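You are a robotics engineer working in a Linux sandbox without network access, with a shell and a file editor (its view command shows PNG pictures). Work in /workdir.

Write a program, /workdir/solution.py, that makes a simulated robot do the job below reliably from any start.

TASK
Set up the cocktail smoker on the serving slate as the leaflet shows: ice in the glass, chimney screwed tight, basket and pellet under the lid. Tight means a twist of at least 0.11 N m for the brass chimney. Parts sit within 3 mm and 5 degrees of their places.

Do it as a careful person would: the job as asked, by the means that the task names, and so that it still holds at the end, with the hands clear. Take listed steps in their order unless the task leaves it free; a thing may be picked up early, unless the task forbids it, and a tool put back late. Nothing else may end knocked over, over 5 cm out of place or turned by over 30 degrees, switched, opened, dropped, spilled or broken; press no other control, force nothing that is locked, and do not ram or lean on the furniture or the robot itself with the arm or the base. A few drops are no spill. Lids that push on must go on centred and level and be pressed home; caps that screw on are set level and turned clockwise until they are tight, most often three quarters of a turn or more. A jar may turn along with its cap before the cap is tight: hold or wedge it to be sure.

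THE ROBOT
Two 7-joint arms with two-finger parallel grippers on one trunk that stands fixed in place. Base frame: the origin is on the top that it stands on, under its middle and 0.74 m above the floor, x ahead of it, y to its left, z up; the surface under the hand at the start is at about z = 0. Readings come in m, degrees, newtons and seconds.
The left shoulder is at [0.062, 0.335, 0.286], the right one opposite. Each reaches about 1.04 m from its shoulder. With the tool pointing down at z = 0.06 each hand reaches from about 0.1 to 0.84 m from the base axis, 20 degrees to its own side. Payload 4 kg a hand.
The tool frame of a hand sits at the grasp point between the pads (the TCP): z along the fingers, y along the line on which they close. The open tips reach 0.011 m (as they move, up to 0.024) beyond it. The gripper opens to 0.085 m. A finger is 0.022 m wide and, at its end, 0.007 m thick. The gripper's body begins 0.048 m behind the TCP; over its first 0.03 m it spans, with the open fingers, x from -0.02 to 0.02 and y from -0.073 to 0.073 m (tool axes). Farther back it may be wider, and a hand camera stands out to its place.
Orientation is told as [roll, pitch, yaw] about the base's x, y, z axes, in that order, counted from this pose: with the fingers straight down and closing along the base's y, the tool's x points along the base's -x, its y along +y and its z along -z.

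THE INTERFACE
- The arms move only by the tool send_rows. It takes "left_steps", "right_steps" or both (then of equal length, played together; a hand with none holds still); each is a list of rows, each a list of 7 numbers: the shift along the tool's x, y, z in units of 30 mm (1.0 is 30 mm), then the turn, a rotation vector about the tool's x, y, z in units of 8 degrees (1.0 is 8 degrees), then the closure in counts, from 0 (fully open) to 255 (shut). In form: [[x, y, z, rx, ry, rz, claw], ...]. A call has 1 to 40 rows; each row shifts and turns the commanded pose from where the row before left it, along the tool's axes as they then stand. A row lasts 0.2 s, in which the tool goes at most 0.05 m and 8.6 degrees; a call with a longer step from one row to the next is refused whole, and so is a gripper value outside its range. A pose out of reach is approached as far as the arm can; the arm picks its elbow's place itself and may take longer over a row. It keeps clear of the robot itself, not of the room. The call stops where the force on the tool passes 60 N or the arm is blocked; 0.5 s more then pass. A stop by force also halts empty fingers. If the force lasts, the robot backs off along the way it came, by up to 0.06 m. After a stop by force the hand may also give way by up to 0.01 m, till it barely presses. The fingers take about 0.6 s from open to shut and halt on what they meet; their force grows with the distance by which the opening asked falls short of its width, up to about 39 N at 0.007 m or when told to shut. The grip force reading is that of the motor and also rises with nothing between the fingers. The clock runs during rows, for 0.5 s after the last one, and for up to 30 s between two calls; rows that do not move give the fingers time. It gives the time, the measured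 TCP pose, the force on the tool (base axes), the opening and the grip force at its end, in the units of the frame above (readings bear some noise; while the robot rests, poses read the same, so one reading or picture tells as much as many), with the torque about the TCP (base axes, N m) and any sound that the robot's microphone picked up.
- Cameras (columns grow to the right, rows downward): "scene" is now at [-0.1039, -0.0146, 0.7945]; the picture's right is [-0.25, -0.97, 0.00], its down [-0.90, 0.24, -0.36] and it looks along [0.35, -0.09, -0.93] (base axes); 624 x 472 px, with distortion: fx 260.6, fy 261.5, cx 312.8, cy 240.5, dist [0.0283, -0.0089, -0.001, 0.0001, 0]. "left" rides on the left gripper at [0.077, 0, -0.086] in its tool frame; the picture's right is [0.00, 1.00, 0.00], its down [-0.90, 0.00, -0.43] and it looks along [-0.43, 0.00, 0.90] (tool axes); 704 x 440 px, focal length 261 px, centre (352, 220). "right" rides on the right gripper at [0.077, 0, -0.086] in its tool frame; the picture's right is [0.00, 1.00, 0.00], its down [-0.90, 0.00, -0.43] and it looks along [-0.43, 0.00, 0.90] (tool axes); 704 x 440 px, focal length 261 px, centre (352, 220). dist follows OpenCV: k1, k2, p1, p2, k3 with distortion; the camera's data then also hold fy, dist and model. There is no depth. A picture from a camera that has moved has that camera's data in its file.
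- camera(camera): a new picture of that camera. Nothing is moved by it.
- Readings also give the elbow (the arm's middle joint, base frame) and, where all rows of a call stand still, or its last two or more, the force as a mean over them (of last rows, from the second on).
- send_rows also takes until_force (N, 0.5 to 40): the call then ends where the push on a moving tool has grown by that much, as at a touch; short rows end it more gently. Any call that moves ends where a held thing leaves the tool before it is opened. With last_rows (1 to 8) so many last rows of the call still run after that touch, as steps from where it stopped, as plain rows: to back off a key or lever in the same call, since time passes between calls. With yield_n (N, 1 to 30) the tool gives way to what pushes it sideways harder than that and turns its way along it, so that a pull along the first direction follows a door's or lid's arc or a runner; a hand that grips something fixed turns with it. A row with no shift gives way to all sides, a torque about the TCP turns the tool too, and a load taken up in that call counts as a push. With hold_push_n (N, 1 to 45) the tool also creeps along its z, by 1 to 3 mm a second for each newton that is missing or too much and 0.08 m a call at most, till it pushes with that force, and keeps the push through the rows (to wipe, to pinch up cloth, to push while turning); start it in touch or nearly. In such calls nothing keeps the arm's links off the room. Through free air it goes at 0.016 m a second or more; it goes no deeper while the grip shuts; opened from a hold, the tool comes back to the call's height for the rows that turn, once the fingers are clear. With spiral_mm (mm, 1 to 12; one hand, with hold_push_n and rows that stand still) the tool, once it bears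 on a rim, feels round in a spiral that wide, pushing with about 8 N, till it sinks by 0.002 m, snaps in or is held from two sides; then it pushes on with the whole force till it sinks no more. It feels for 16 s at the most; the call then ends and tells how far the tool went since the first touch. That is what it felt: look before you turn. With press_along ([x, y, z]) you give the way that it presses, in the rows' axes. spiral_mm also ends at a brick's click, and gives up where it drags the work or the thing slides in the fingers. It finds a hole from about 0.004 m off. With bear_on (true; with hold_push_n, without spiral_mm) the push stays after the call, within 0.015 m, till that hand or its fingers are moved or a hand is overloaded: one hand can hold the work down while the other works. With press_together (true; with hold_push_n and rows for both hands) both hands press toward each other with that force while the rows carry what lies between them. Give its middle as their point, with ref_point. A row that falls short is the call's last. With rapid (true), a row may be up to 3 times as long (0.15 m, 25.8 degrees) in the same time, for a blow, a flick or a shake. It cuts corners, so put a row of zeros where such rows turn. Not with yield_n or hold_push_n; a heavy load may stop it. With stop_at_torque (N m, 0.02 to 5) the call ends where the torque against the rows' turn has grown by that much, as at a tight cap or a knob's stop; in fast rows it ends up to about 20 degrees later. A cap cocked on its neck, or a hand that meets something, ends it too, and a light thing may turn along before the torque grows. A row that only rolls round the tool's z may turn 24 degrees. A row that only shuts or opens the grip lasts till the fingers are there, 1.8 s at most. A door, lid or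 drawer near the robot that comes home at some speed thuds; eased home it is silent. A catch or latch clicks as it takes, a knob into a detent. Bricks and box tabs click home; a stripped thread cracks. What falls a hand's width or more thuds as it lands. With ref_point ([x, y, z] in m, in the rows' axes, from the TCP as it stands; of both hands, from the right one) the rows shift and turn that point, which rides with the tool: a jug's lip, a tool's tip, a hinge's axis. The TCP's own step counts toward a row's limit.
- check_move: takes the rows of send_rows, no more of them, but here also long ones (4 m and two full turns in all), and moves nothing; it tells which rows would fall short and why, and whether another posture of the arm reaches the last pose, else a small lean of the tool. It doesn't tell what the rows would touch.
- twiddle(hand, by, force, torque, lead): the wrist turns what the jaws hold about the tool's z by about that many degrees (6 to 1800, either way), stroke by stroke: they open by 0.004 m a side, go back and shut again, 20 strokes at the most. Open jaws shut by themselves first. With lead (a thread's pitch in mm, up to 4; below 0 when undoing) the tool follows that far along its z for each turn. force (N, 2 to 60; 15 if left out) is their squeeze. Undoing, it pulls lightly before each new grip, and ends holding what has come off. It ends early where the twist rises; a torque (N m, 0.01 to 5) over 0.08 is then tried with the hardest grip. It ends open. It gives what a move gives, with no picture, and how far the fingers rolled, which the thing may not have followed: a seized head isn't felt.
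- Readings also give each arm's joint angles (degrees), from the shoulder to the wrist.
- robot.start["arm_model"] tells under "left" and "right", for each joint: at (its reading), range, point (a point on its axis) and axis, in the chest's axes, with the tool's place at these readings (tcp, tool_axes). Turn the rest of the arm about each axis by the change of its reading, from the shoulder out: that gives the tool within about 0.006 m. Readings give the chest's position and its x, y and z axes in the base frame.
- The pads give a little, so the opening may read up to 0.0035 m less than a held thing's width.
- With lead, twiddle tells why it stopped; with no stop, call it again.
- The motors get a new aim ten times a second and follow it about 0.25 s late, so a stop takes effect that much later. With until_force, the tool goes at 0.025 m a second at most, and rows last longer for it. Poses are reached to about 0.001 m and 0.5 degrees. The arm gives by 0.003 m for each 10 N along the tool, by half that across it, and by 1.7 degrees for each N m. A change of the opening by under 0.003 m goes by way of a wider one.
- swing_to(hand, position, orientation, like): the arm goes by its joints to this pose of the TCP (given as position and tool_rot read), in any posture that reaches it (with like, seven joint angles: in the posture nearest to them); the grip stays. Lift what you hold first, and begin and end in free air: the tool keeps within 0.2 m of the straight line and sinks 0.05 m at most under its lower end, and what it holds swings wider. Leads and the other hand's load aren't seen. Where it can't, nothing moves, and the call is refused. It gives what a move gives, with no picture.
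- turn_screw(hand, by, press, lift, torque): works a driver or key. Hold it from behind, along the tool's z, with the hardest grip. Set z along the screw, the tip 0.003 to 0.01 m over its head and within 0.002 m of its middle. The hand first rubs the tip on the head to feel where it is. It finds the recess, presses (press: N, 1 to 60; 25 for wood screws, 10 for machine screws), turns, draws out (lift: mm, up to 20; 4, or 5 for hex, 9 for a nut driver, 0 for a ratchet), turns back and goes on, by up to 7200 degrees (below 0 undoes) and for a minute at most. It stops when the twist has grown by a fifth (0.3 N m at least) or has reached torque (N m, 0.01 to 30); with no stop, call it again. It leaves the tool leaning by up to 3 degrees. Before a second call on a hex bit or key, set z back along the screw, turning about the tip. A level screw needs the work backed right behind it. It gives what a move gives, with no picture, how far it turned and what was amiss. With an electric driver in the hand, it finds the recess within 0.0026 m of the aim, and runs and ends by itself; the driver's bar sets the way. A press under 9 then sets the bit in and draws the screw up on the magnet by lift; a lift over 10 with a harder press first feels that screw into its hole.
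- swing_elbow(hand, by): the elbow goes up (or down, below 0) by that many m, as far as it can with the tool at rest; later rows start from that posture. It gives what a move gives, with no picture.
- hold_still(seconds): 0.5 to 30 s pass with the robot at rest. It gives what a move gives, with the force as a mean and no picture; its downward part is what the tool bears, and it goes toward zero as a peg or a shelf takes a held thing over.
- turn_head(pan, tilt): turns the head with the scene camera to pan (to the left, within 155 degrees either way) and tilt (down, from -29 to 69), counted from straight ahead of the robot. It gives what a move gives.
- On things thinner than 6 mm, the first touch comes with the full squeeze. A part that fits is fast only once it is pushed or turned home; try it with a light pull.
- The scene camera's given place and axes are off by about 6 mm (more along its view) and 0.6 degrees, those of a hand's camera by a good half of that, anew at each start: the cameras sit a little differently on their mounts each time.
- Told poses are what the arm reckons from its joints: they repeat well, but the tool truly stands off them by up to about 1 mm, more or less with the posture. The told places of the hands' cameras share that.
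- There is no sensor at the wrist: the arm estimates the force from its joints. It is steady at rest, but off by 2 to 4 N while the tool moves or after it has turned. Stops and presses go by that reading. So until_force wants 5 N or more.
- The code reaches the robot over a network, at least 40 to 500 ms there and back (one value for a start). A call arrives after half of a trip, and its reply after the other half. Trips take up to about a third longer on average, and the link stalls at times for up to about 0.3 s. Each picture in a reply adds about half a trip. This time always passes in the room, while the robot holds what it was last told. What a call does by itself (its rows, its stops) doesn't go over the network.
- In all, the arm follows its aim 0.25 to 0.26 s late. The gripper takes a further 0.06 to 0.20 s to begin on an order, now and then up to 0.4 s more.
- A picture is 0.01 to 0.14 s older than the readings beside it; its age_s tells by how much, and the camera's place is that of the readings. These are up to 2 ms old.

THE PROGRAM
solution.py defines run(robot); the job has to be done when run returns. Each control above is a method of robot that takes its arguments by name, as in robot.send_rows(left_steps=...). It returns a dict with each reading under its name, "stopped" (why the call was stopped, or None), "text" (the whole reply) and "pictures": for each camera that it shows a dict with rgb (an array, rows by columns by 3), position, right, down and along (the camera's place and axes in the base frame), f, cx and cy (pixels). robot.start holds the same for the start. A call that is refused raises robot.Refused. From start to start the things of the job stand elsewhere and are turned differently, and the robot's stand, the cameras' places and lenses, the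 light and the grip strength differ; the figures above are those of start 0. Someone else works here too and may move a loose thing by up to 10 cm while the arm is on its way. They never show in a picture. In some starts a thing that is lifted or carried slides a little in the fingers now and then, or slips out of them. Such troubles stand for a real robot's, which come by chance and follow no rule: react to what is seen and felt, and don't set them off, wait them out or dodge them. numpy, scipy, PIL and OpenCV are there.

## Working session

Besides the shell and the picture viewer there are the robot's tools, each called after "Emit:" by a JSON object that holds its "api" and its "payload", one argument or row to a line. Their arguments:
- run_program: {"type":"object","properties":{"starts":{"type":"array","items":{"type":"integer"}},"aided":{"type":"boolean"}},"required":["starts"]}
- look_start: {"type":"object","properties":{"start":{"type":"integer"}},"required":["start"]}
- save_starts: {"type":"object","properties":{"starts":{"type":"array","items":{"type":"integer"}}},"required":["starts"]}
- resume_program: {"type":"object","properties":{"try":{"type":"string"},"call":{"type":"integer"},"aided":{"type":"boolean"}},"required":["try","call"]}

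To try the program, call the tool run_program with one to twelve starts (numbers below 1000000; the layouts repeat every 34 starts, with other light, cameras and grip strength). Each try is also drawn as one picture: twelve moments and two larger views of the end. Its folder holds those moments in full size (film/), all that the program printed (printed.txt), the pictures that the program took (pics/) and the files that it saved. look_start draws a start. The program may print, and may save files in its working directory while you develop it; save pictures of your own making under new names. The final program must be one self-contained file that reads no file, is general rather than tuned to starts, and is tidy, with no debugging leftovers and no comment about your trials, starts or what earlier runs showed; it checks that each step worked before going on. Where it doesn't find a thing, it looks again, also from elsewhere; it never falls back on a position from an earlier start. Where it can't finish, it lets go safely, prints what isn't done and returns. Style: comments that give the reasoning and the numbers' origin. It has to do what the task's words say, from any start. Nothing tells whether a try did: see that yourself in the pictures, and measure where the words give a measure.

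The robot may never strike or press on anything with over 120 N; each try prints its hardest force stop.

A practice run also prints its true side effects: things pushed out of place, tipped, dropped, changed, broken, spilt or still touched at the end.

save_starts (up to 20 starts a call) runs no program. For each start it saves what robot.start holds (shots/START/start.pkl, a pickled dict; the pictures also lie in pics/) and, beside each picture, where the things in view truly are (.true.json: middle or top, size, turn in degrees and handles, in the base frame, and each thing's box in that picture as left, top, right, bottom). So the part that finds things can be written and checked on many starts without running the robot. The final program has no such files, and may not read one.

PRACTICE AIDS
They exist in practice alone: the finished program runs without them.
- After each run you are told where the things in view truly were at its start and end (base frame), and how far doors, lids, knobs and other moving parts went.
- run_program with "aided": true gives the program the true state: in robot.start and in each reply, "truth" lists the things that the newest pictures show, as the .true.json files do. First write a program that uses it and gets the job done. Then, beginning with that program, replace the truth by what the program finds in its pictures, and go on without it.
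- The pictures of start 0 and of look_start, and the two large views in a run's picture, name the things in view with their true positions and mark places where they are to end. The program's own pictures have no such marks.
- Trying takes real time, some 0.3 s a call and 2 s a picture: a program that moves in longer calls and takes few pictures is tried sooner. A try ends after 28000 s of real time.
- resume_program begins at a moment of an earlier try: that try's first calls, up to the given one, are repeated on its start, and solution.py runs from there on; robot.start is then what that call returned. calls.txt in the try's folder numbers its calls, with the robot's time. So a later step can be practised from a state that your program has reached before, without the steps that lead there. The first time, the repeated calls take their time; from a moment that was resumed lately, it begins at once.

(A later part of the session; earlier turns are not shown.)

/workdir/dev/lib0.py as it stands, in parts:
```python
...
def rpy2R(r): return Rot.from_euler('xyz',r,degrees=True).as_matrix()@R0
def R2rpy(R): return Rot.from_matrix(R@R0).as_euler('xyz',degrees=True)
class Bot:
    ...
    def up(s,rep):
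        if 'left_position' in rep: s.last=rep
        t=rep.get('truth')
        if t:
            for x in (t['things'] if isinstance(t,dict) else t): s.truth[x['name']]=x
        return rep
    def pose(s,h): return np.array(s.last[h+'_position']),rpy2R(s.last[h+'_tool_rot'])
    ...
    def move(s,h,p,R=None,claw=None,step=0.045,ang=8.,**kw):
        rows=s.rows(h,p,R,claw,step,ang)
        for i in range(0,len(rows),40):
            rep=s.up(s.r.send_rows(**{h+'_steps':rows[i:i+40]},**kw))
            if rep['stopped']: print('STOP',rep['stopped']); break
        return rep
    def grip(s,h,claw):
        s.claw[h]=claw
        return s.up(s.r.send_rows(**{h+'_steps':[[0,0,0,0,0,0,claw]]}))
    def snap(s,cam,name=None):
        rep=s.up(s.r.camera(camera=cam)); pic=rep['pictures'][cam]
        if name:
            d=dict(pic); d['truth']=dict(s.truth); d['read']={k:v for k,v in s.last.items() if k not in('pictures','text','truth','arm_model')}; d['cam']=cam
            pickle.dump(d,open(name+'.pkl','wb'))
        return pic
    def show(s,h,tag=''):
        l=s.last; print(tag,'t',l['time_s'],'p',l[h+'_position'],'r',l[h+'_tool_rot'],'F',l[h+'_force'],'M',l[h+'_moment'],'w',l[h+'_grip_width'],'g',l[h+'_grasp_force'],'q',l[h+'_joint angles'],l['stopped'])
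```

Emit:
{"api": "run_program", "payload": {
  "starts": [0],
  "aided": true
}}

```text
start 0: the program crashed; ended at 7 s after 3 calls; force stops 0; side effects: none; picture: runs/005_start0/film.png
truly, at the start (base frame, m): serving slate middle [0.304, -0.097, 0.009], turned -96.0 degrees; rocks glass middle [0.145, 0.086, 0.042], turned -87.0 degrees; ice block middle [0.412, 0.135, 0.018], turned 158.0 degrees; rim seal middle [0.168, -0.161, 0.006], turned 35.0 degrees; smoke top middle [0.425, 0.045, 0.018], turned -90.0 degrees; mesh basket middle [0.219, 0.07, 0.012], turned -167.0 degrees; wood pellet middle [0.258, -0.293, 0.016], turned -129.0 degrees; snuffer lid middle [0.434, -0.062, 0.035], turned -76.0 degrees; bar torch middle [0.409, -0.317, 0.054], turned -111.0 degrees; brass chimney middle [0.425, -0.186, 0.014], turned 18.0 degrees; smoker leaflet middle [0.579, -0.075, 0.133], turned -90.0 degrees; ice dish middle [0.33, 0.105, 0.005], turned -90.0 degrees; thumb nut middle [0.34, 0.215, 0.01], turned -90.0 degrees; button plate middle [0.425, 0.28, 0.014], turned -90.0 degrees; plate rest middle [0.425, 0.28, 0.006], turned -90.0 degrees; thumb nut middle [0.285, 0.215, 0.01], turned -90.0 degrees
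truly, at the end (base frame, m): serving slate middle [0.304, -0.097, 0.009], turned -96.0 degrees; rocks glass middle [0.145, 0.086, 0.042], turned -87.0 degrees; ice block middle [0.412, 0.135, 0.018], turned 158.0 degrees; rim seal middle [0.168, -0.161, 0.006], turned 35.0 degrees; smoke top middle [0.425, 0.045, 0.018], turned -90.0 degrees; mesh basket middle [0.219, 0.07, 0.012], turned -167.0 degrees; wood pellet middle [0.258, -0.293, 0.016], turned -129.0 degrees; snuffer lid middle [0.434, -0.062, 0.035], turned -76.0 degrees; bar torch middle [0.409, -0.317, 0.054], turned -111.0 degrees; brass chimney middle [0.425, -0.186, 0.014], turned 18.0 degrees; smoker leaflet middle [0.579, -0.075, 0.133], turned -90.0 degrees; button plate middle [0.425, 0.28, 0.014], turned -90.0 degrees; thumb nut middle [0.34, 0.215, 0.01], turned -90.0 degrees; plate rest middle [0.425, 0.28, 0.006], turned -90.0 degrees; thumb nut middle [0.285, 0.215, 0.01], turned -90.0 degrees; brown button middle [0.223, 0.345, 0.007], turned -90.0 degrees
 t 6.9 p [0.3305, -0.1502, 0.28] r [-0.1, 0.0, -0.1] F [2.2, 0.4, -1.3] M [0.03, 0.17, 0.38] w 0.0853 g 0.1 q [97.3, 43.3, 112.8, 108.7, -39.2, 91.0, -158.2] None
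Traceback (most recent call last):
  File "solution.py", line 54, in run
    print(rep["right joints allow a turn about the tool's z of"])
          ~~~^^^^^^^^^^^^^^^^^^^^^^^^^^^^^^^^^^^^^^^^^^^^^^^^^^^
KeyError: "right joints allow a turn about the tool's z of"
```

```bash
cd /workdir; cat >> dev/lib0.py <<'E'
SH={'left':np.array([0.06,0.33,0.286]),'right':np.array([0.06,-0.33,0.286])}
SG={'left':-1,'right':1}
def wrap(a): return (a+180)%360-180
def azim(h,p): return np.degrees(np.arctan2(p[1]-SH[h][1],p[0]-SH[h][0]))
def posture(h,p,yaw):
    r=np.hypot(*(np.array(p[:2])-SH[h][:2])); z=p[2]+0.3095-0.286
    d=np.hypot(r,z); a,b=0.4208,0.3144
    q4=np.degrees(np.arccos(np.clip((d*d-a*a-b*b)/(2*a*b),-1,1)))
    q2=90-np.degrees(np.arctan2(z,r)+np.arccos(np.clip((a*a+d*d-b*b)/(2*a*d),-1,1)))
    return [float(v) for v in [SG[h]*azim(h,p),q2,0,q4,0,180-q2-q4,SG[h]*wrap(yaw-azim(h,p)-180)]]
def swing(b,h,p,yaw):
    return b.up(b.r.swing_to(hand=h,position=[float(v) for v in p],orientation=[0,0,float(wrap(yaw))],like=posture(h,p,yaw)))
def go(b,h,p,yaw=None,claw=None,step=0.045,ang=8.,**kw):
    """tool-down move that turns the way the wrist allows"""
    p0,Ra=b.pose(h); p=np.array(p,float); y0=b.last[h+'_tool_rot'][2]
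    if yaw is None: yaw=y0
    if claw is not None: b.claw[h]=claw
    q7=SG[h]*b.last[h+'_joint angles'][6]
    rel0=q7+wrap(y0-azim(h,p0)-180-q7); rel1=wrap(yaw-azim(h,p)-180)
    dy=rel1-rel0+azim(h,p)-azim(h,p0)
    n=int(max(1,np.ceil(np.linalg.norm(p-p0)/step),np.ceil(abs(dy)/ang)))
    rows=[];Rc=Ra
    for i in range(n):
        Rn=rpy2R([0,0,y0+dy*(i+1)/n])
        rows.append([float(v) for v in [*(Rc.T@(p-p0)/n/0.03),*(Rot.from_matrix(Rc.T@Rn).as_rotvec(degrees=True)/8),b.claw[h]]]); Rc=Rn
    for i in range(0,len(rows),40):
        rep=b.up(b.r.send_rows(**{h+'_steps':rows[i:i+40]},**kw))
        if rep['stopped']: print('STOP',rep['stopped']); break
    return rep
def extra(rep):
    return [l for l in rep['text'].split('\n') if not l.startswith(('left_','right_','chest','head','time_s'))]
E
cat > dev/e2.py <<'E'
def run(robot):
    b=Bot(robot)
    T=b.truth
    swing(b,'left',[0.3,0.4,0.33],90)
    h='right'
    swing(b,h,[0.35,-0.35,0.28],90); b.show(h)
    for n,z in [('serving slate',0.10),('rim seal',0.05),('brass chimney',0.06),('snuffer lid',0.09),('bar torch',0.13),('wood pellet',0.12),('mesh basket',0.06),('smoke top',0.07),('ice block',0.06),('rocks glass',0.11)]:
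        c=np.array(T[n]['centre'])
        p,R=b.pose(h)
        go(b,h,[p[0],p[1],0.17])
        yaw=-90 if c[0]>0.35 else 180
        go(b,h,[c[0],c[1],0.17],yaw)
        rep=go(b,h,[c[0],c[1],z],yaw); b.show(h,n); print(extra(rep))
        b.snap(h,n.split()[1]+'_0')
    p,R=b.pose(h)
    go(b,h,[p[0],p[1],0.25])
    for i,yaw in enumerate([100,180,-90,0]):
        go(b,h,[0.3,-0.1,0.3],yaw); b.snap(h,f's{i}'); b.show(h)
E
cat dev/lib0.py dev/e2.py > solution.py
```

```text
(no output)
```

Emit:
{"api": "run_program", "payload": {
  "starts": [0],
  "aided": true
}}

```text
start 0: the program ran to its end; ended at 83 s after 51 calls; force stops 0; side effects: none; picture: runs/006_start0/film.png
truly, at the start (base frame, m): serving slate middle [0.304, -0.097, 0.009], turned -96.0 degrees; rocks glass middle [0.145, 0.086, 0.042], turned -87.0 degrees; ice block middle [0.412, 0.135, 0.018], turned 158.0 degrees; rim seal middle [0.168, -0.161, 0.006], turned 35.0 degrees; smoke top middle [0.425, 0.045, 0.018], turned -90.0 degrees; mesh basket middle [0.219, 0.07, 0.012], turned -167.0 degrees; wood pellet middle [0.258, -0.293, 0.016], turned -129.0 degrees; snuffer lid middle [0.434, -0.062, 0.035], turned -76.0 degrees; bar torch middle [0.409, -0.317, 0.054], turned -111.0 degrees; brass chimney middle [0.425, -0.186, 0.014], turned 18.0 degrees; smoker leaflet middle [0.579, -0.075, 0.133], turned -90.0 degrees; ice dish middle [0.33, 0.105, 0.005], turned -90.0 degrees; thumb nut middle [0.34, 0.215, 0.01], turned -90.0 degrees; button plate middle [0.425, 0.28, 0.014], turned -90.0 degrees; plate rest middle [0.425, 0.28, 0.006], turned -90.0 degrees; thumb nut middle [0.285, 0.215, 0.01], turned -90.0 degrees
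truly, at the end (base frame, m): serving slate middle [0.304, -0.097, 0.009], turned -96.0 degrees; rocks glass middle [0.145, 0.086, 0.042], turned -87.0 degrees; ice block middle [0.412, 0.135, 0.018], turned 158.0 degrees; rim seal middle [0.168, -0.161, 0.006], turned 35.0 degrees; smoke top middle [0.425, 0.045, 0.018], turned -90.0 degrees; mesh basket middle [0.219, 0.07, 0.012], turned -167.0 degrees; wood pellet middle [0.258, -0.293, 0.016], turned -129.0 degrees; snuffer lid middle [0.434, -0.062, 0.035], turned -76.0 degrees; bar torch middle [0.409, -0.317, 0.054], turned -111.0 degrees; brass chimney middle [0.425, -0.186, 0.014], turned 18.0 degrees; red button middle [0.223, 0.437, 0.007], turned -90.0 degrees; purple button middle [0.215, 0.391, 0.007], turned -90.0 degrees; brown button middle [0.223, 0.345, 0.007], turned -90.0 degrees; blue button middle [0.215, 0.299, 0.007], turned -90.0 degrees; smoker leaflet middle [0.579, -0.075, 0.133], turned -90.0 degrees; gun gasket middle [0.425, 0.49, 0.013], turned -90.0 degrees
0.0853 g 0.0 q [-22.5, 68.8, -82.8, 113.9, 72.9, 75.6, 2.0] None
["right joints allow a turn about the tool's z of: [310.0, -180.0]"]
snuffer lid t 30.6 p [0.4335, -0.0623, 0.0898] r [-0.2, -0.1, -89.8] F [0.3, -2.1, -3.4] M [0.25, 0.09, 0.08] w 0.0853 g 0.1 q [-4.5, 66.8, -81.2, 99.5, 67.9, 78.2, -0.7] None
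["right joints allow a turn about the tool's z of: [280.0, -180.0]"]
bar torch t 35.4 p [0.4096, -0.3163, 0.1307] r [-0.4, 0.1, -90.1] F [0.7, 0.0, -2.3] M [0.27, -0.01, 0.19] w 0.0853 g 0.2 q [-46.5, 65.4, -96.3, 117.4, 64.9, 84.1, 18.9] None
["right joints allow a turn about the tool's z of: [340.0, -170.0]"]
wood pellet t 41.6 p [0.257, -0.2924, 0.1206] r [0.1, -0.2, 180.0] F [-0.3, -0.3, -3.8] M [0.07, -0.43, 0.25] w 0.0853 g 0.2 q [-52.0, 31.2, -84.9, 142.5, 46.6, 45.2, -68.9] None
["right joints allow a turn about the tool's z of: [150.0, -270.0]"]
mesh basket t 47.6 p [0.2187, 0.0698, 0.0597] r [-0.1, 0.0, 179.8] F [0.0, -1.2, -3.9] M [0.21, -0.24, 0.35] w 0.0853 g 0.1 q [38.6, 46.1, -46.0, 107.4, 45.3, 46.7, -109.1] None
["right joints allow a turn about the tool's z of: [150.0, -310.0]"]
smoke top t 54.4 p [0.4242, 0.0461, 0.0695] r [0.1, -0.1, -89.9] F [-0.8, -0.8, -2.3] M [0.28, -0.15, 0.1] w 0.0853 g 0.1 q [13.0, 64.7, -68.5, 87.0, 62.2, 72.0, -0.6] None
["right joints allow a turn about the tool's z of: [260.0, -180.0]"]
ice block t 59.3 p [0.4117, 0.1346, 0.06] r [0.1, 0.1, -90.0] F [-0.1, -1.9, -3.8] M [0.4, -0.09, 0.04] w 0.0853 g 0.0 q [25.5, 68.4, -65.6, 73.2, 61.4, 74.8, -0.1] None
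["right joints allow a turn about the tool's z of: [250.0, -180.0]"]
rocks glass t 67.1 p [0.1451, 0.086, 0.1113] r [0.3, -0.4, -180.0] F [0.2, -1.5, -5.0] M [0.2, 0.01, 0.17] w 0.0853 g 0.1 q [45.0, 41.4, -51.5, 105.4, 39.6, 53.5, -114.7] None
["right joints allow a turn about the tool's z of: [130.0, -320.0]"]
 t 72.1 p [0.2989, -0.1009, 0.3] r [0.1, 0.0, 99.9] F [0.5, 0.3, -5.1] M [-0.04, -0.03, 0.05] w 0.0853 g 0.1 q [3.9, 7.4, -44.4, 102.2, 5.4, 72.6, -129.8] None
 t 75.5 p [0.3003, -0.0993, 0.3002] r [-0.1, 0.0, -180.0] F [-0.1, -2.6, -4.2] M [0.44, -0.02, 0.37] w 0.0853 g 0.1 q [-6.0, 10.0, -57.2, 101.8, 8.7, 72.9, -53.4] None
 t 79.1 p [0.3003, -0.1004, 0.2998] r [0.1, -0.1, -90.0] F [0.4, 0.2, -4.2] M [0.0, -0.1, 0.18] w 0.0853 g 0.0 q [-18.9, 21.2, -82.9, 101.7, 21.8, 76.6, 21.2] None
 t 82.8 p [0.2995, -0.1003, 0.3003] r [0.3, 0.1, -0.1] F [0.4, 0.6, -1.1] M [-0.08, 0.1, 0.28] w 0.0853 g 0.1 q [-14.3, 43.7, -105.9, 101.9, 41.6, 91.8, 84.6] None
```

```bash
cd /workdir; cat > dev/mont.py <<'E'
import pickle,cv2,numpy as np,sys
def load(f): return pickle.load(open(f,'rb'))
def mont(ims,n,out='dev/v.png'):
    ims=list(ims); ims+=[ims[0]*0]*(-len(ims)%n)
    cv2.imwrite(out,np.vstack([np.hstack(ims[i:i+n]) for i in range(0,len(ims),n)]))
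E
python3 -c "
import sys; sys.path.insert(0,'dev')
from mont import *
ims=[load(f'runs/006_start0/{n}_0.pkl')['rgb'][40:360,152:552,::-1] for n in 'slate seal chimney lid torch pellet basket top block glass'.split()]
mont(ims,4)
mont([load(f'runs/006_start0/s{n}.pkl')['rgb'][:,:,::-1] for n in range(4)],2,'dev/v2.png')
"
```

```text
(no output)
```

View /workdir/dev/v.png

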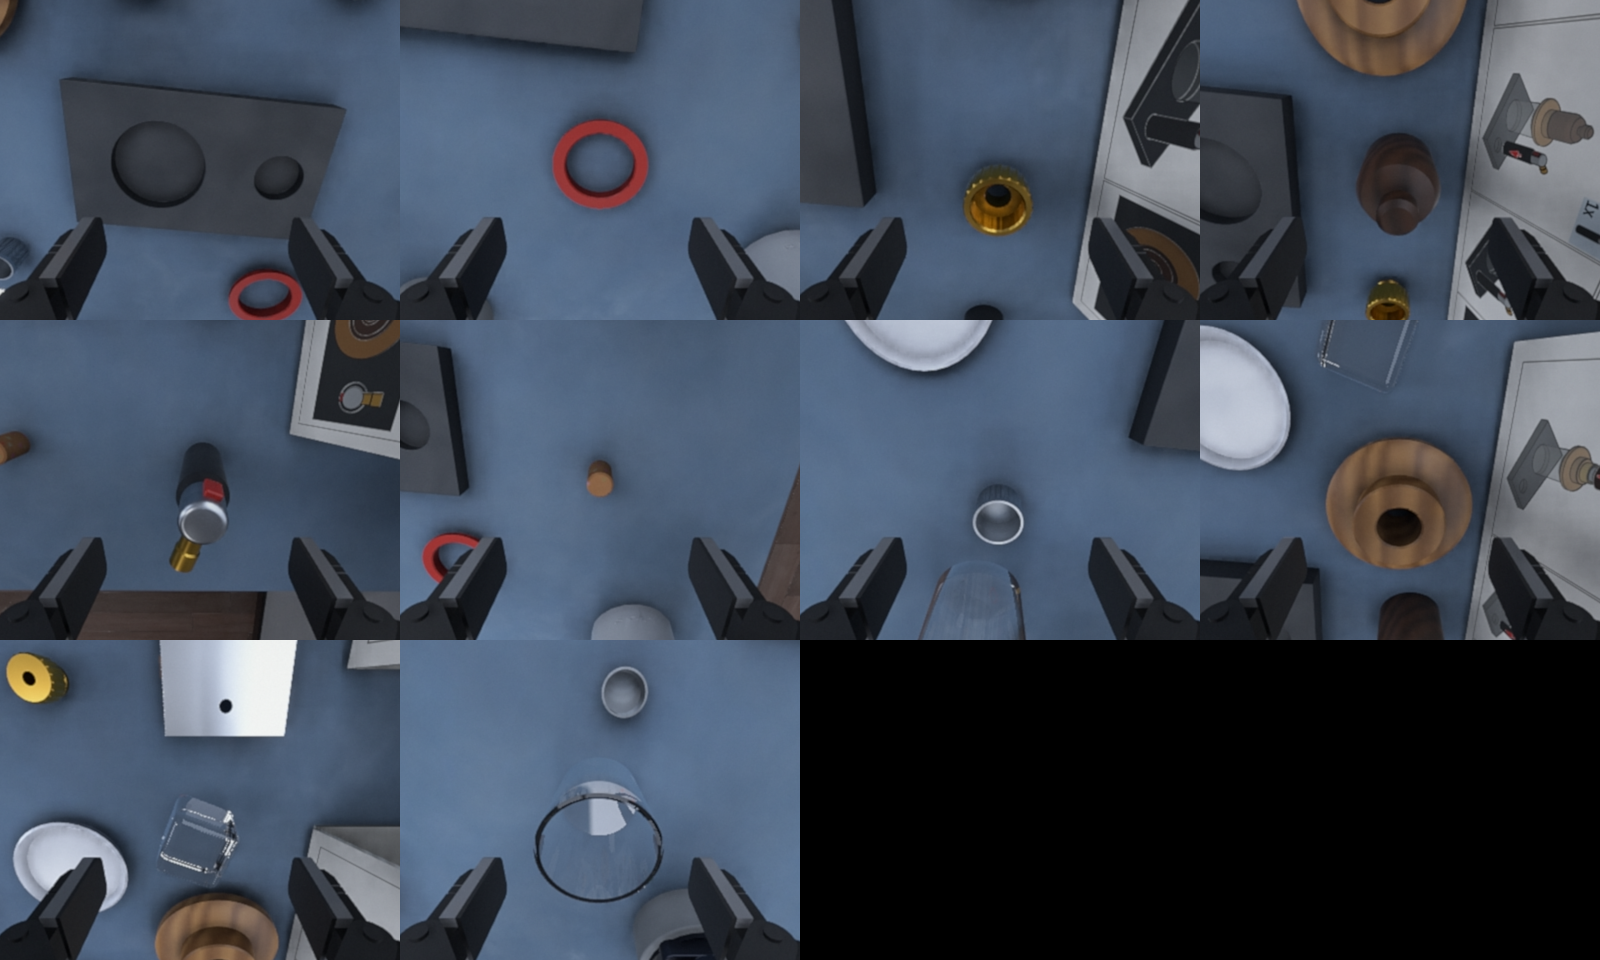

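View /workdir/dev/v2.png

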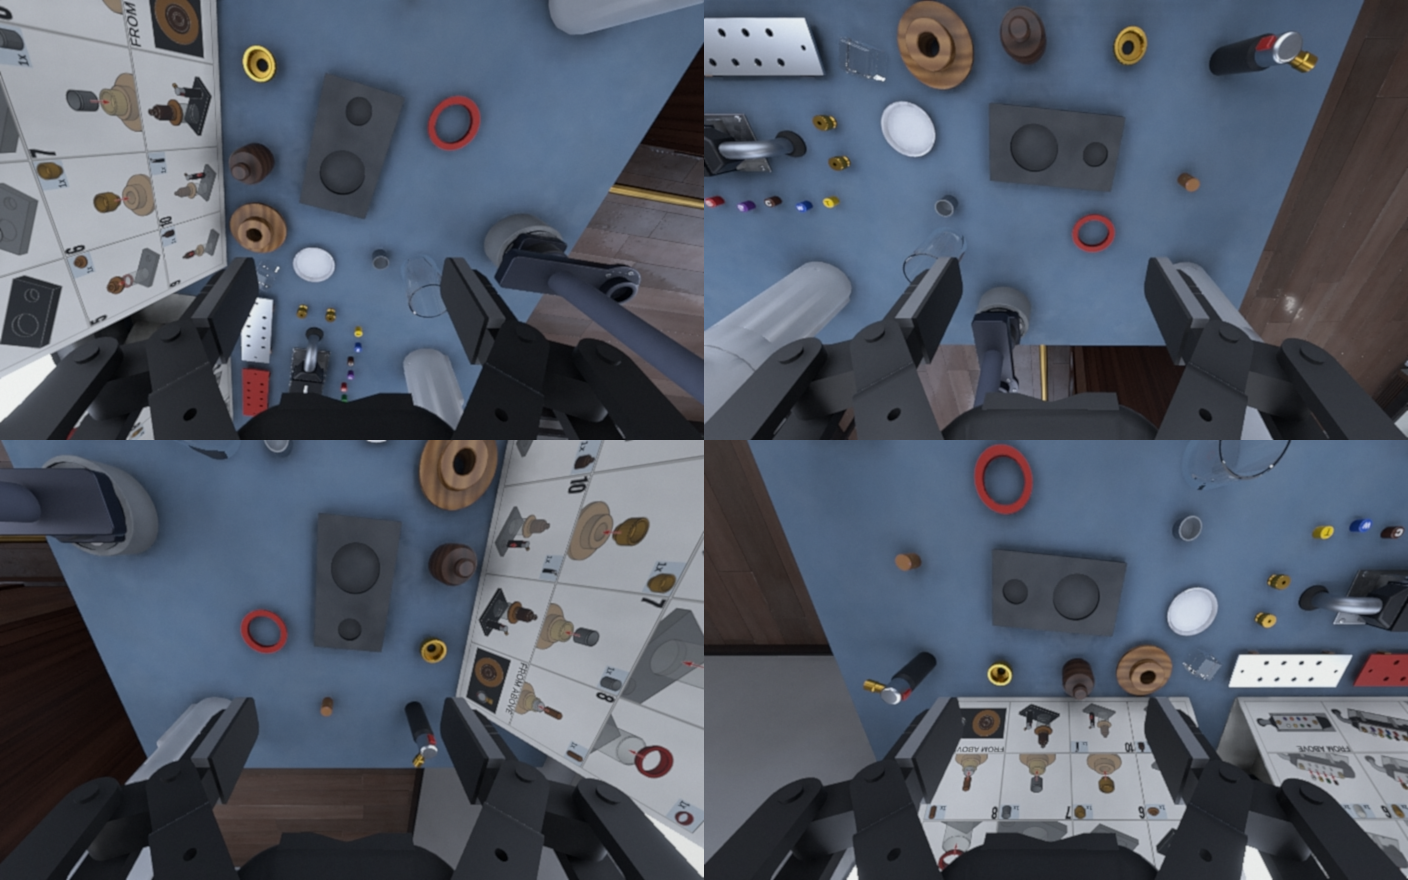

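```bash
cd /workdir; cat >> dev/mont.py <<'E'
def proj(p,X):
    d=X-p['position']; z=d@p['along']
    return np.stack([p['cx']+p['f']*(d@p['right'])/z,p['cy']+p['f']*(d@p['down'])/z],-1)
def rect(p,c,ex,ey,w,h,res):
    u=(np.arange(int(w/res))*res-w/2);v=(np.arange(int(h/res))*res-h/2)
    X=np.array(c)+u[None,:,None]*np.array(ex)-v[:,None,None]*np.array(ey)
    m=proj(p,X).astype(np.float32)-0.5
    return cv2.remap(p['rgb'][:,:,::-1].copy(),m[...,0],m[...,1],cv2.INTER_CUBIC)
def grid(im,res,step=0.01):
    h,w=im.shape[:2]; o=im.copy()
    for k in range(-30,31):
        x=int(w/2+k*step/res);y=int(h/2-k*step/res)
        cv2.line(o,(x,0),(x,h),(0,255,0),1);cv2.line(o,(0,y),(w,y),(0,255,0),1)
    o=cv2.addWeighted(im,.8,o,.2,0)
    for k in range(-30,31):
        x=int(w/2+k*step/res);y=int(h/2-k*step/res)
        cv2.putText(o,str(int(round(k*step*1000))),(x-8,12),0,.35,(0,255,255));cv2.putText(o,str(int(round(k*step*1000))),(0,y+4),0,.35,(0,255,255))
    return o
E
python3 -c "
import sys; sys.path.insert(0,'dev')
from mont import *
p=load('runs/006_start0/slate_0.pkl');a=np.radians(-96)
im=rect(p,[.304,-.097,.018],[np.cos(a),np.sin(a),0],[-np.sin(a),np.cos(a),0],.2,.13,.0002)
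cv2.imwrite('dev/v.png',grid(np.clip(im*2.5,0,255).astype(np.uint8),.0002))
"
```

```text
(no output)
```

View /workdir/dev/v.png

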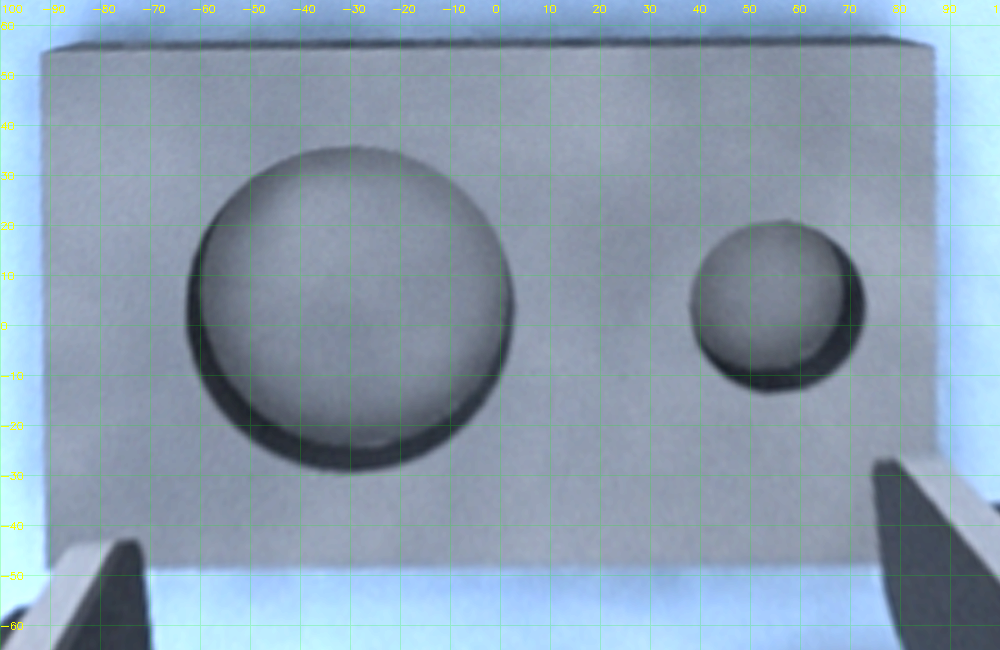

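```bash
cd /workdir; cat >> dev/lib0.py <<'E'
def claw(w): return float(np.clip(255*(1-w/0.0853),0,255))
CAMP=np.array([0.077,0,-0.086]); CAMR=np.array([[0,1,0],[-0.9024,0,-0.4309],[-0.4309,0,0.9024]]).T
def tool_for_cam(pos,along,down):
    along=np.array(along,float);along/=np.linalg.norm(along);down=np.array(down,float);down-=along*(along@down);down/=np.linalg.norm(down)
    R=np.array([np.cross(down,along),down,along]).T@CAMR.T
    return np.array(pos)-R@CAMP,R
E
cat > dev/e3.py <<'E'
def run(robot):
    b=Bot(robot)
    T=b.truth
    swing(b,'left',[0.3,0.4,0.33],90)
    S=np.array([0.3,-0.05,0.22])
    p,R=tool_for_cam(S+[0,0.165,0],[0,-1,0],[0,0,1])
    print(p,R2rpy(R))
    pl=p
    b.move('left',p+[0,0.25,0.05],R); b.show('left')
    h='right'
    swing(b,h,[0.35,-0.35,0.28],90); b.show(h)
    for c in [30,60,100,150,200,230,255,0]:
        b.grip(h,c); print(c,b.last['right_grip_width'],b.last['right_grasp_force'])
    for n,z,w,yaw in [('rocks glass',0.085,.085,180),('ice block',0.049,.06,158),('rim seal',0.0215,.085,180),('smoke top',0.048,.07,-90),('brass chimney',0.042,.06,-90),('mesh basket',0.04,.05,180),('wood pellet',0.049,.045,180),('snuffer lid',0.083,.05,-90),('bar torch',0.115,.06,159)]:
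        c=np.array(T[n]['centre'])
        if n=='wood pellet': continue
        if n=='bar torch':
            a=np.radians(T[n]['yaw']); c[:2]-=0.0085*np.array([np.cos(a),np.sin(a)]); yaw=T[n]['yaw']
        p,R=b.pose(h)
        go(b,h,[p[0],p[1],0.17])
        go(b,h,[c[0],c[1],0.17],yaw,claw(w))
        go(b,h,[c[0],c[1],z+.03],yaw)
        go(b,h,[c[0],c[1],z],yaw,step=.01)
        b.grip(h,255); b.show(h,n)
        zz=S[2]+z-c[2]
        go(b,h,[c[0],c[1],zz],yaw)
        go(b,h,[S[0],S[1],zz],90)
        b.move('left',pl)
        b.snap('left',n.split()[1]+'_side');b.snap('right',n.split()[1]+'_own'); print(T[n]); b.show(h)
        b.move('left',pl+[0,0.25,0.05])
        go(b,h,[c[0],c[1],zz],yaw)
        go(b,h,[c[0],c[1],z+.01],yaw)
        go(b,h,[c[0],c[1],z],yaw,step=.005)
        b.grip(h,claw(w))
    p,R=b.pose(h)
    go(b,h,[p[0],p[1],0.25])
E
cat dev/lib0.py dev/e3.py > solution.py
```

```text
(no output)
```

Emit:
{"api": "run_program", "payload": {
  "starts": [0],
  "aided": true
}}

```text
start 0: the program ran to its end; ended at 268 s after 132 calls; force stops 0; side effects: none; picture: runs/007_start0/film.png
truly, at the start (base frame, m): serving slate middle [0.304, -0.097, 0.009], turned -96.0 degrees; rocks glass middle [0.145, 0.086, 0.042], turned -87.0 degrees; ice block middle [0.412, 0.135, 0.018], turned 158.0 degrees; rim seal middle [0.168, -0.161, 0.006], turned 35.0 degrees; smoke top middle [0.425, 0.045, 0.018], turned -90.0 degrees; mesh basket middle [0.219, 0.07, 0.012], turned -167.0 degrees; wood pellet middle [0.258, -0.293, 0.016], turned -129.0 degrees; snuffer lid middle [0.434, -0.062, 0.035], turned -76.0 degrees; bar torch middle [0.409, -0.317, 0.054], turned -111.0 degrees; brass chimney middle [0.425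, -0.186, 0.014], turned 18.0 degrees; smoker leaflet middle [0.579, -0.075, 0.133], turned -90.0 degrees; ice dish middle [0.33, 0.105, 0.005], turned -90.0 degrees; thumb nut middle [0.34, 0.215, 0.01], turned -90.0 degrees; button plate middle [0.425, 0.28, 0.014], turned -90.0 degrees; plate rest middle [0.425, 0.28, 0.006], turned -90.0 degrees; thumb nut middle [0.285, 0.215, 0.01], turned -90.0 degrees
truly, at the end (base frame, m): serving slate middle [0.304, -0.097, 0.009], turned -96.0 degrees; rocks glass middle [0.146, 0.087, 0.042], turned -86.0 degrees; ice block middle [0.412, 0.136, 0.018], turned 157.0 degrees; rim seal middle [0.168, -0.161, 0.006], turned 35.0 degrees; smoke top middle [0.425, 0.045, 0.018], turned -89.0 degrees; mesh basket middle [0.219, 0.07, 0.012], turned -167.0 degrees; wood pellet middle [0.258, -0.293, 0.016], turned -129.0 degrees; snuffer lid middle [0.433, -0.063, 0.035], turned -77.0 degrees; bar torch middle [0.409, -0.319, 0.054], turned -111.0 degrees; brass chimney middle [0.425, -0.186, 0.014], turned 18.0 degrees; thumb nut middle [0.285, 0.215, 0.01], turned -90.0 degrees; thumb nut middle [0.34, 0.215, 0.01], turned -90.0 degrees; yellow button middle [0.223, 0.253, 0.007], turned -90.0 degrees; blue button middle [0.215, 0.299, 0.007], turned -90.0 degrees; button plate middle [0.425, 0.28, 0.014], turned -90.0 degrees; brown button middle [0.223, 0.345, 0.007], turned -90.0 degrees
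.0 g 29.9 q [8.5, 21.4, -54.3, 104.4, 19.0, 64.4, -159.0] None
smoke top t 115.4 p [0.4243, 0.045, 0.0484] r [0.1, 0.1, -90.1] F [0.0, -0.7, -3.6] M [0.01, -0.03, 0.33] w 0.0508 g 39.3 q [10.4, 82.5, -90.6, 88.0, 82.6, 90.7, -8.7] None
{'name': 'smoke top', 'centre': [0.299, -0.049, 0.22], 'size': [0.088, 0.088, 0.036], 'yaw': 90.0, 'tilt': 0, 'foot_top_z': [0.202, 0.239]}
 t 125.4 p [0.2991, -0.0495, 0.2505] r [0.1, -0.2, 90.2] F [0.5, -0.1, -4.8] M [0.06, 0.02, 0.17] w 0.0508 g 38.7 q [3.1, 22.5, -62.5, 102.8, 21.3, 67.6, -161.9] None
brass chimney t 149.3 p [0.4247, -0.1858, 0.0418] r [0.0, 0.0, -90.4] F [-0.3, -1.3, -2.3] M [0.14, -0.29, 0.27] w 0.0372 g 38.6 q [-22.6, 77.0, -87.6, 114.9, 79.2, 82.4, -1.6] None
{'name': 'brass chimney', 'centre': [0.3, -0.05, 0.22], 'size': [0.038, 0.038, 0.028], 'yaw': -161.0, 'tilt': 0, 'foot_top_z': [0.206, 0.234]}
 t 159.5 p [0.3001, -0.0502, 0.2478] r [-0.1, 0.2, 90.4] F [2.1, -1.4, -4.8] M [0.39, 0.06, 0.18] w 0.0372 g 38.7 q [6.6, 20.7, -56.9, 103.1, 19.1, 66.5, -159.2] None
mesh basket t 181.7 p [0.2196, 0.0706, 0.0408] r [0.1, 0.2, -179.8] F [-1.4, -1.5, -3.9] M [0.25, -0.22, 0.27] w 0.0267 g 38.6 q [33.4, 54.9, -57.5, 107.5, 59.0, 53.9, -119.8] None
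{'name': 'mesh basket', 'centre': [0.301, -0.049, 0.219], 'size': [0.027, 0.027, 0.024], 'yaw': 103.0, 'tilt': 1, 'foot_top_z': [0.207, 0.231]}
 t 189.7 p [0.3009, -0.0494, 0.2477] r [-0.1, -0.1, 90.4] F [-0.7, -0.1, -4.6] M [0.04, -0.19, 0.32] w 0.0267 g 38.8 q [5.8, 21.0, -57.7, 103.1, 19.3, 66.4, -159.3] None
snuffer lid t 211.3 p [0.4336, -0.0621, 0.0823] r [0.0, 0.3, -90.0] F [-0.6, -0.6, -3.4] M [0.22, -0.2, 0.36] w 0.0217 g 39.0 q [-4.9, 70.9, -85.0, 100.1, 71.9, 81.7, -3.1] None
{'name': 'snuffer lid', 'centre': [0.301, -0.048, 0.222], 'size': [0.051, 0.051, 0.07], 'yaw': 104.0, 'tilt': 1, 'foot_top_z': [0.186, 0.257]}
 t 221.2 p [0.3009, -0.0497, 0.2689] r [-0.2, -0.2, 90.0] F [0.5, -1.0, -4.6] M [0.18, 0.02, 0.21] w 0.0217 g 39.1 q [5.6, 18.8, -57.1, 100.6, 16.9, 69.4, -157.2] None
bar torch t 244.6 p [0.4122, -0.3081, 0.1151] r [-0.1, 0.3, -111.2] F [0.4, -0.2, -3.9] M [-0.05, 0.02, 0.26] w 0.026 g 38.8 q [-44.8, 67.5, -95.2, 118.4, 67.7, 83.5, -4.6] None
{'name': 'bar torch', 'centre': [0.3, -0.04, 0.219], 'size': [0.05, 0.033, 0.108], 'yaw': 90.0, 'tilt': 1, 'foot_top_z': [0.165, 0.273]}
 t 253.0 p [0.3005, -0.0504, 0.2799] r [0.1, 0.1, 90.0] F [-0.3, -0.4, -6.1] M [0.12, -0.22, 0.27] w 0.026 g 38.4 q [5.3, 18.4, -57.4, 98.9, 16.2, 71.8, -156.6] None
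```

```bash
cd /workdir; head -18 runs/007_start0/printed.txt | cut -c1-170; python3 -c "
import sys; sys.path.insert(0,'dev')
from mont import *
ims=[];o=[]
for n,N in [('glass','rocks glass'),('block','ice block'),('seal','rim seal'),('top','smoke top'),('chimney','brass chimney'),('basket','mesh basket'),('lid','snuffer lid'),('torch','bar torch')]:
    p=load(f'runs/007_start0/{n}_side.pkl');c=p['truth'][N]['centre']
    if n=='torch': c[1]-=.0085
    s=.12 if n in('glass','top','torch') else .08 if n in ('seal','lid') else .06
    im=rect(p,c,[-1,0,0],[0,0,1],s,s,s/480.01)
    ims.append(grid(np.clip(im*1.5,0,255).astype(np.uint8),s/480))
    o.append(load(f'runs/007_start0/{n}_own.pkl')['rgb'][80:380,202:502,::-1])
mont(ims,4);mont(o,4,'dev/v2.png')
"
```

```text
[0.3       0.0042143 0.2524274] [-2.54444375e-14 -6.44753281e+01 -9.00000000e+01]
 t 8.0 p [0.3007, 0.2547, 0.3024] r [0.6, -64.8, -90.3] F [1.7, 1.6, 0.2] M [0.09, 0.43, -0.01] w 0.0853 g 0.1 q [-19.6, 18.4, 26.5, 126.6, -44.6, 96.7, -20.3] None
 t 12.6 p [0.3503, -0.35, 0.2794] r [0.1, -0.1, 89.9] F [0.6, -0.3, -3.8] M [0.23, 0.01, 0.19] w 0.0853 g 0.1 q [2.3, -0.2, 6.6, 112.2, 0.0, 68.1, -85.9] None
30 0.0753 0.0
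60 0.0651 0.0
100 0.0521 0.1
150 0.0353 0.0
200 0.018 0.1
230 0.0084 0.1
255 0.0 28.1
0 0.0853 0.2
rocks glass t 34.2 p [0.1448, 0.0869, 0.085] r [0.1, -0.3, -179.9] F [-0.6, -1.5, -3.2] M [0.19, -0.13, 0.21] w 0.0663 g 38.7 q [58.2, 36.8, -29.3, 107.3, 25.3, 42.5, -10
{'name': 'rocks glass', 'centre': [0.3, -0.049, 0.22], 'size': [0.067, 0.067, 0.084], 'yaw': -176.0, 'tilt': 0, 'foot_top_z': [0.178, 0.262]}
 t 41.4 p [0.3003, -0.0492, 0.2629] r [0.1, 0.1, 90.3] F [0.6, 0.2, -5.1] M [-0.05, -0.1, 0.25] w 0.0663 g 38.8 q [37.8, 12.0, -13.8, 101.9, 3.0, 66.6, -142.2] None
ice block t 59.5 p [0.4122, 0.1344, 0.0503] r [0.3, 0.0, 157.9] F [0.2, -0.9, -5.0] M [0.18, 0.13, 0.03] w 0.036 g 38.8 q [41.2, 54.4, -22.9, 73.8, 22.5, 56.5, -90.1] Non
{'name': 'ice block', 'centre': [0.301, -0.05, 0.219], 'size': [0.036, 0.036, 0.036], 'yaw': 90.0, 'tilt': 0, 'foot_top_z': [0.201, 0.237]}
 t 66.8 p [0.3013, -0.0508, 0.2511] r [0.0, 0.1, 90.2] F [0.0, -0.5, -3.7] M [0.05, 0.05, 0.18] w 0.036 g 38.4 q [36.7, 12.6, -15.0, 103.6, 3.6, 64.3, -142.7] None
rim seal t 87.0 p [0.1683, -0.1602, 0.0973] r [0.3, 0.1, 179.9] F [0.6, -0.1, -4.1] M [0.09, -0.14, 0.16] w 0.0 g 30.5 q [4.9, 27.2, -68.8, 144.9, 48.5, 34.9, -114.4] Non
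```

View /workdir/dev/v.png

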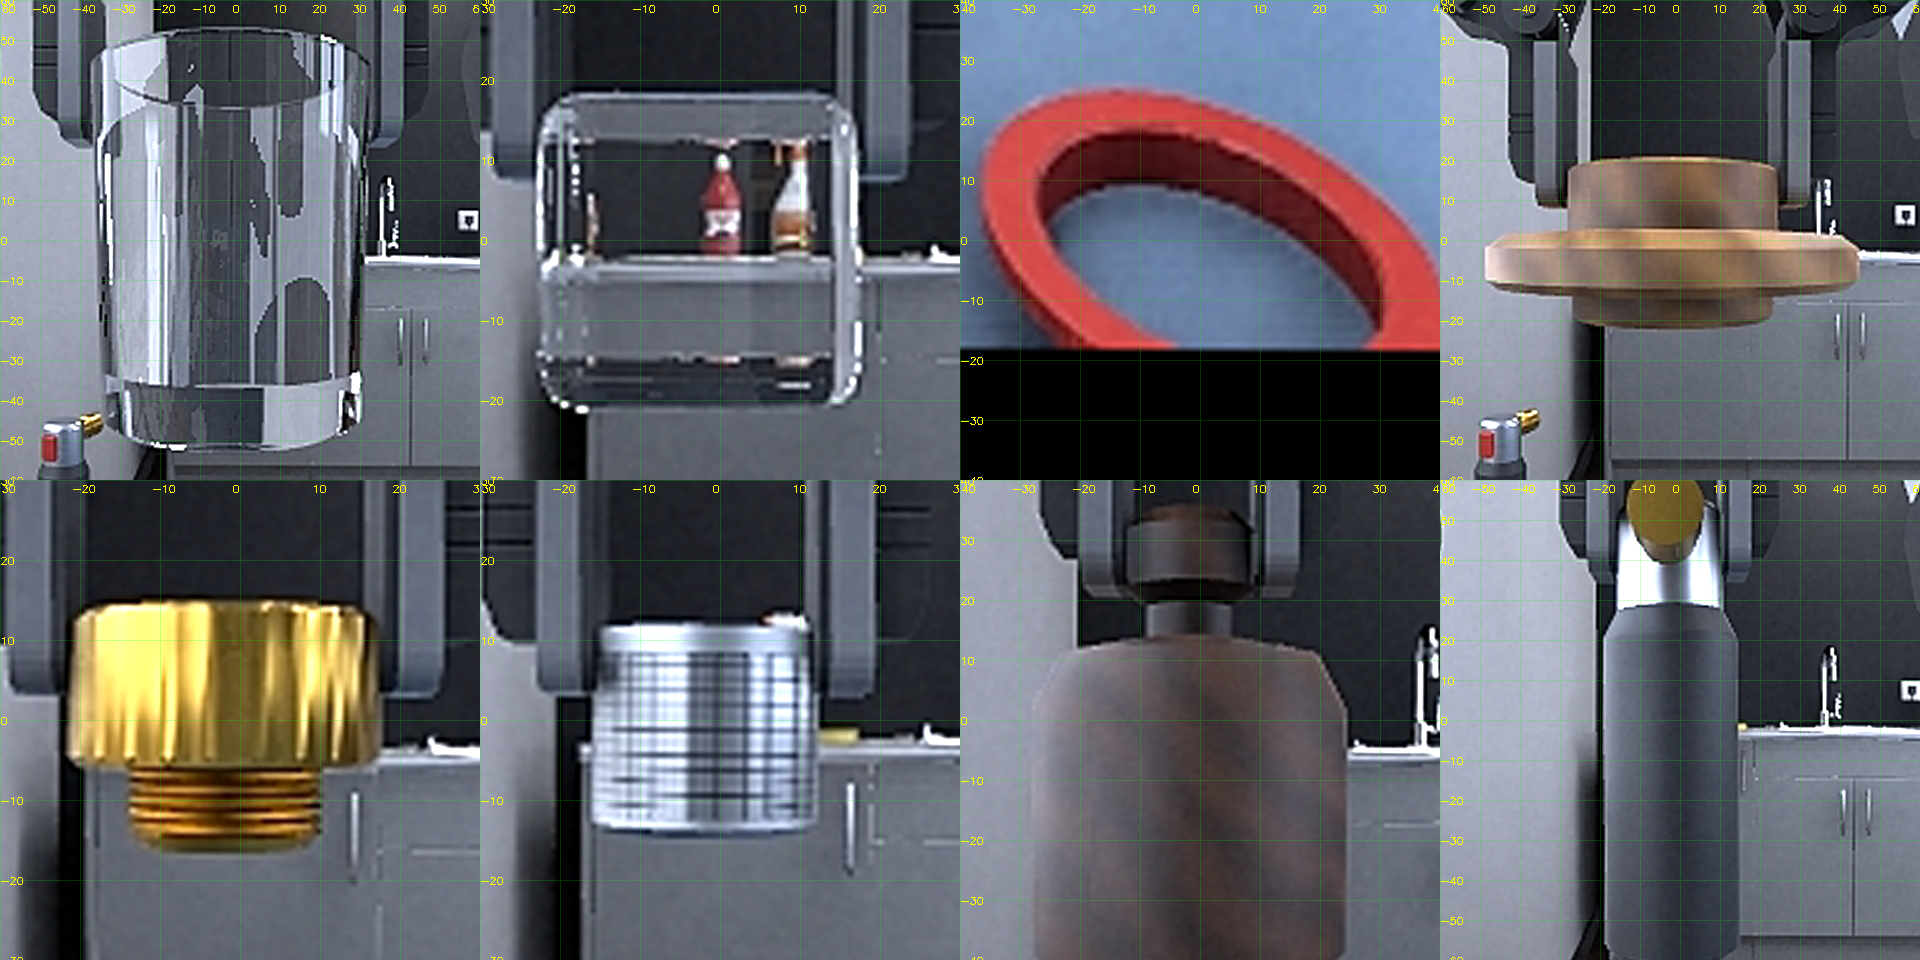

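View /workdir/dev/v2.png

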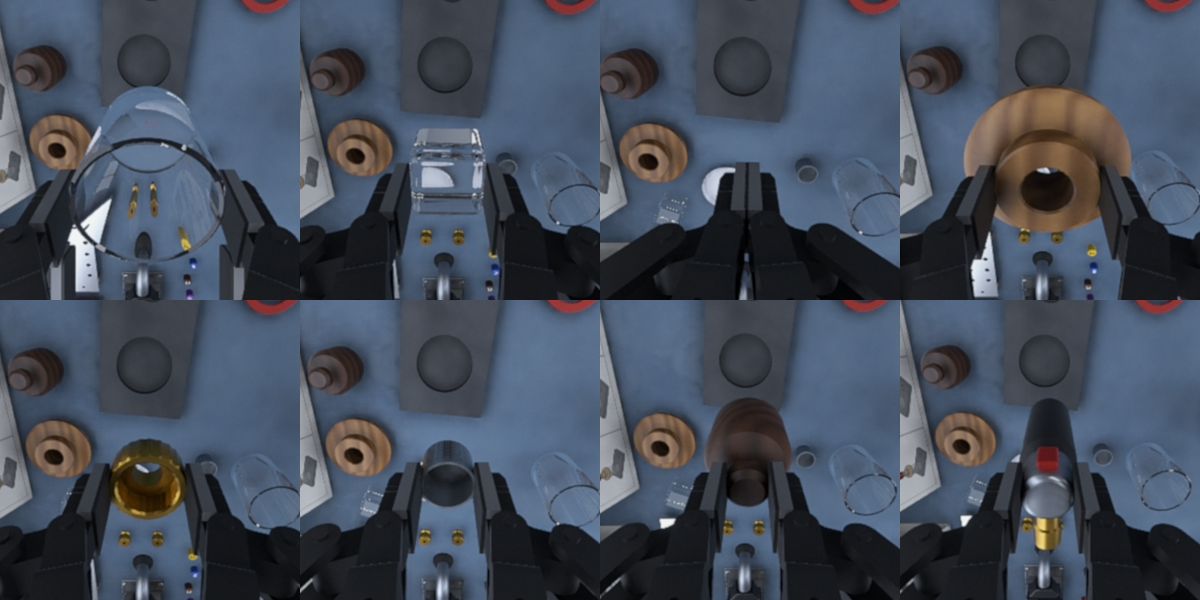

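```bash
cd /workdir; cat >> dev/lib0.py <<'E'
def tr(b,*ns):
    for n in ns:
        t=b.truth[n]; print('   ',n,t['centre'],t['yaw'],t['tilt'],t['foot_top_z'],{k:v for k,v in t.items() if k not in('name','centre','yaw','tilt','foot_top_z','size')})
def sh(b,h,tag):
    l=b.last; print(tag,l['time_s'],l[h+'_position'],l[h+'_tool_rot'][2],'F',l[h+'_force'],'Mz',l[h+'_moment'][2],'w',l[h+'_grip_width'],l[h+'_grasp_force'],[x for x in extra(l) if 'joints allow' not in x])
def pick(b,h,n,z,w,yaw,H=0.25):
    c=np.array(b.truth[n]['centre'])
    if n=='bar torch':
        a=np.radians(b.truth[n]['yaw']); c[:2]-=0.0085*np.array([np.cos(a),np.sin(a)])
    p,R=b.pose(h)
    go(b,h,[p[0],p[1],H])
    go(b,h,[c[0],c[1],H],yaw,claw(w))
    go(b,h,[c[0],c[1],z+.03],yaw)
    go(b,h,[c[0],c[1],z],yaw,step=.01)
    b.grip(h,255); sh(b,h,'picked '+n)
    go(b,h,[c[0],c[1],H],yaw)
def over(b,h,n,xy,z,yaw,H=0.25):
    go(b,h,[*xy,H],yaw); go(b,h,[*xy,z],yaw)
    b.snap(h,n.split()[1]+'_over')
    c=np.array(b.truth[n]['centre'])
    if n=='bar torch':
        a=np.radians(b.truth[n]['yaw']); c[:2]-=0.0085*np.array([np.cos(a),np.sin(a)])
    q=b.pose(h)[0][:2]+xy-c[:2]
    go(b,h,[*q,z],yaw); tr(b,n)
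    return q
E
cat > dev/e4.py <<'E'
def run(robot):
    b=Bot(robot)
    T=b.truth
    h='left'
    swing(b,'right',[0.35,-0.45,0.3],-90)
    a=np.radians(T['serving slate']['yaw']);u=np.array([np.cos(a),np.sin(a)])
    G=np.array(T['serving slate']['centre'][:2])-0.028*u
    p,R=tool_for_cam([G[0],G[1]-0.23,0.13],[0,1,0],[0,0,1])
    b.move('right',p+[0,-0.05,0.1],R);b.move('right',p,R); b.show('right')
    swing(b,h,[0.3,0.1,0.3],0)
    for n,z,w,yaw,zo in [('rocks glass',0.08,.085,0,.11),('ice block',0.051,.06,68,.15),('rim seal',0.0215,.085,180,.125),('smoke top',0.046,.07,90,.155),('brass chimney',0.039,.06,90,.175)]:
        pick(b,h,n,z,w,yaw)
        q=over(b,h,n,G,zo,84)
        b.snap('right',n.split()[1]+'_s0')
        go(b,h,[*q,zo-(.08 if n=='ice block' else .035)],84,step=.002,until_force=6); sh(b,h,'touch')
        b.snap('right',n.split()[1]+'_s1'); tr(b,n)
        if n in('rim seal','smoke top'):
            b.up(robot.send_rows(left_steps=[[0,0,0,0,0,0,255]]*10,hold_push_n=20)); sh(b,h,'press')
            b.snap('right',n.split()[1]+'_s2'); tr(b,n)
        if n=='brass chimney': break
        b.grip(h,claw(b.last['left_grip_width']+.005))
        go(b,h,[*q,zo+.01],84); b.grip(h,0)
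        b.snap(h,n.split()[1]+'_done'); tr(b,n,'rocks glass')
E
cat dev/lib0.py dev/e4.py > solution.py
```

```text
(no output)
```

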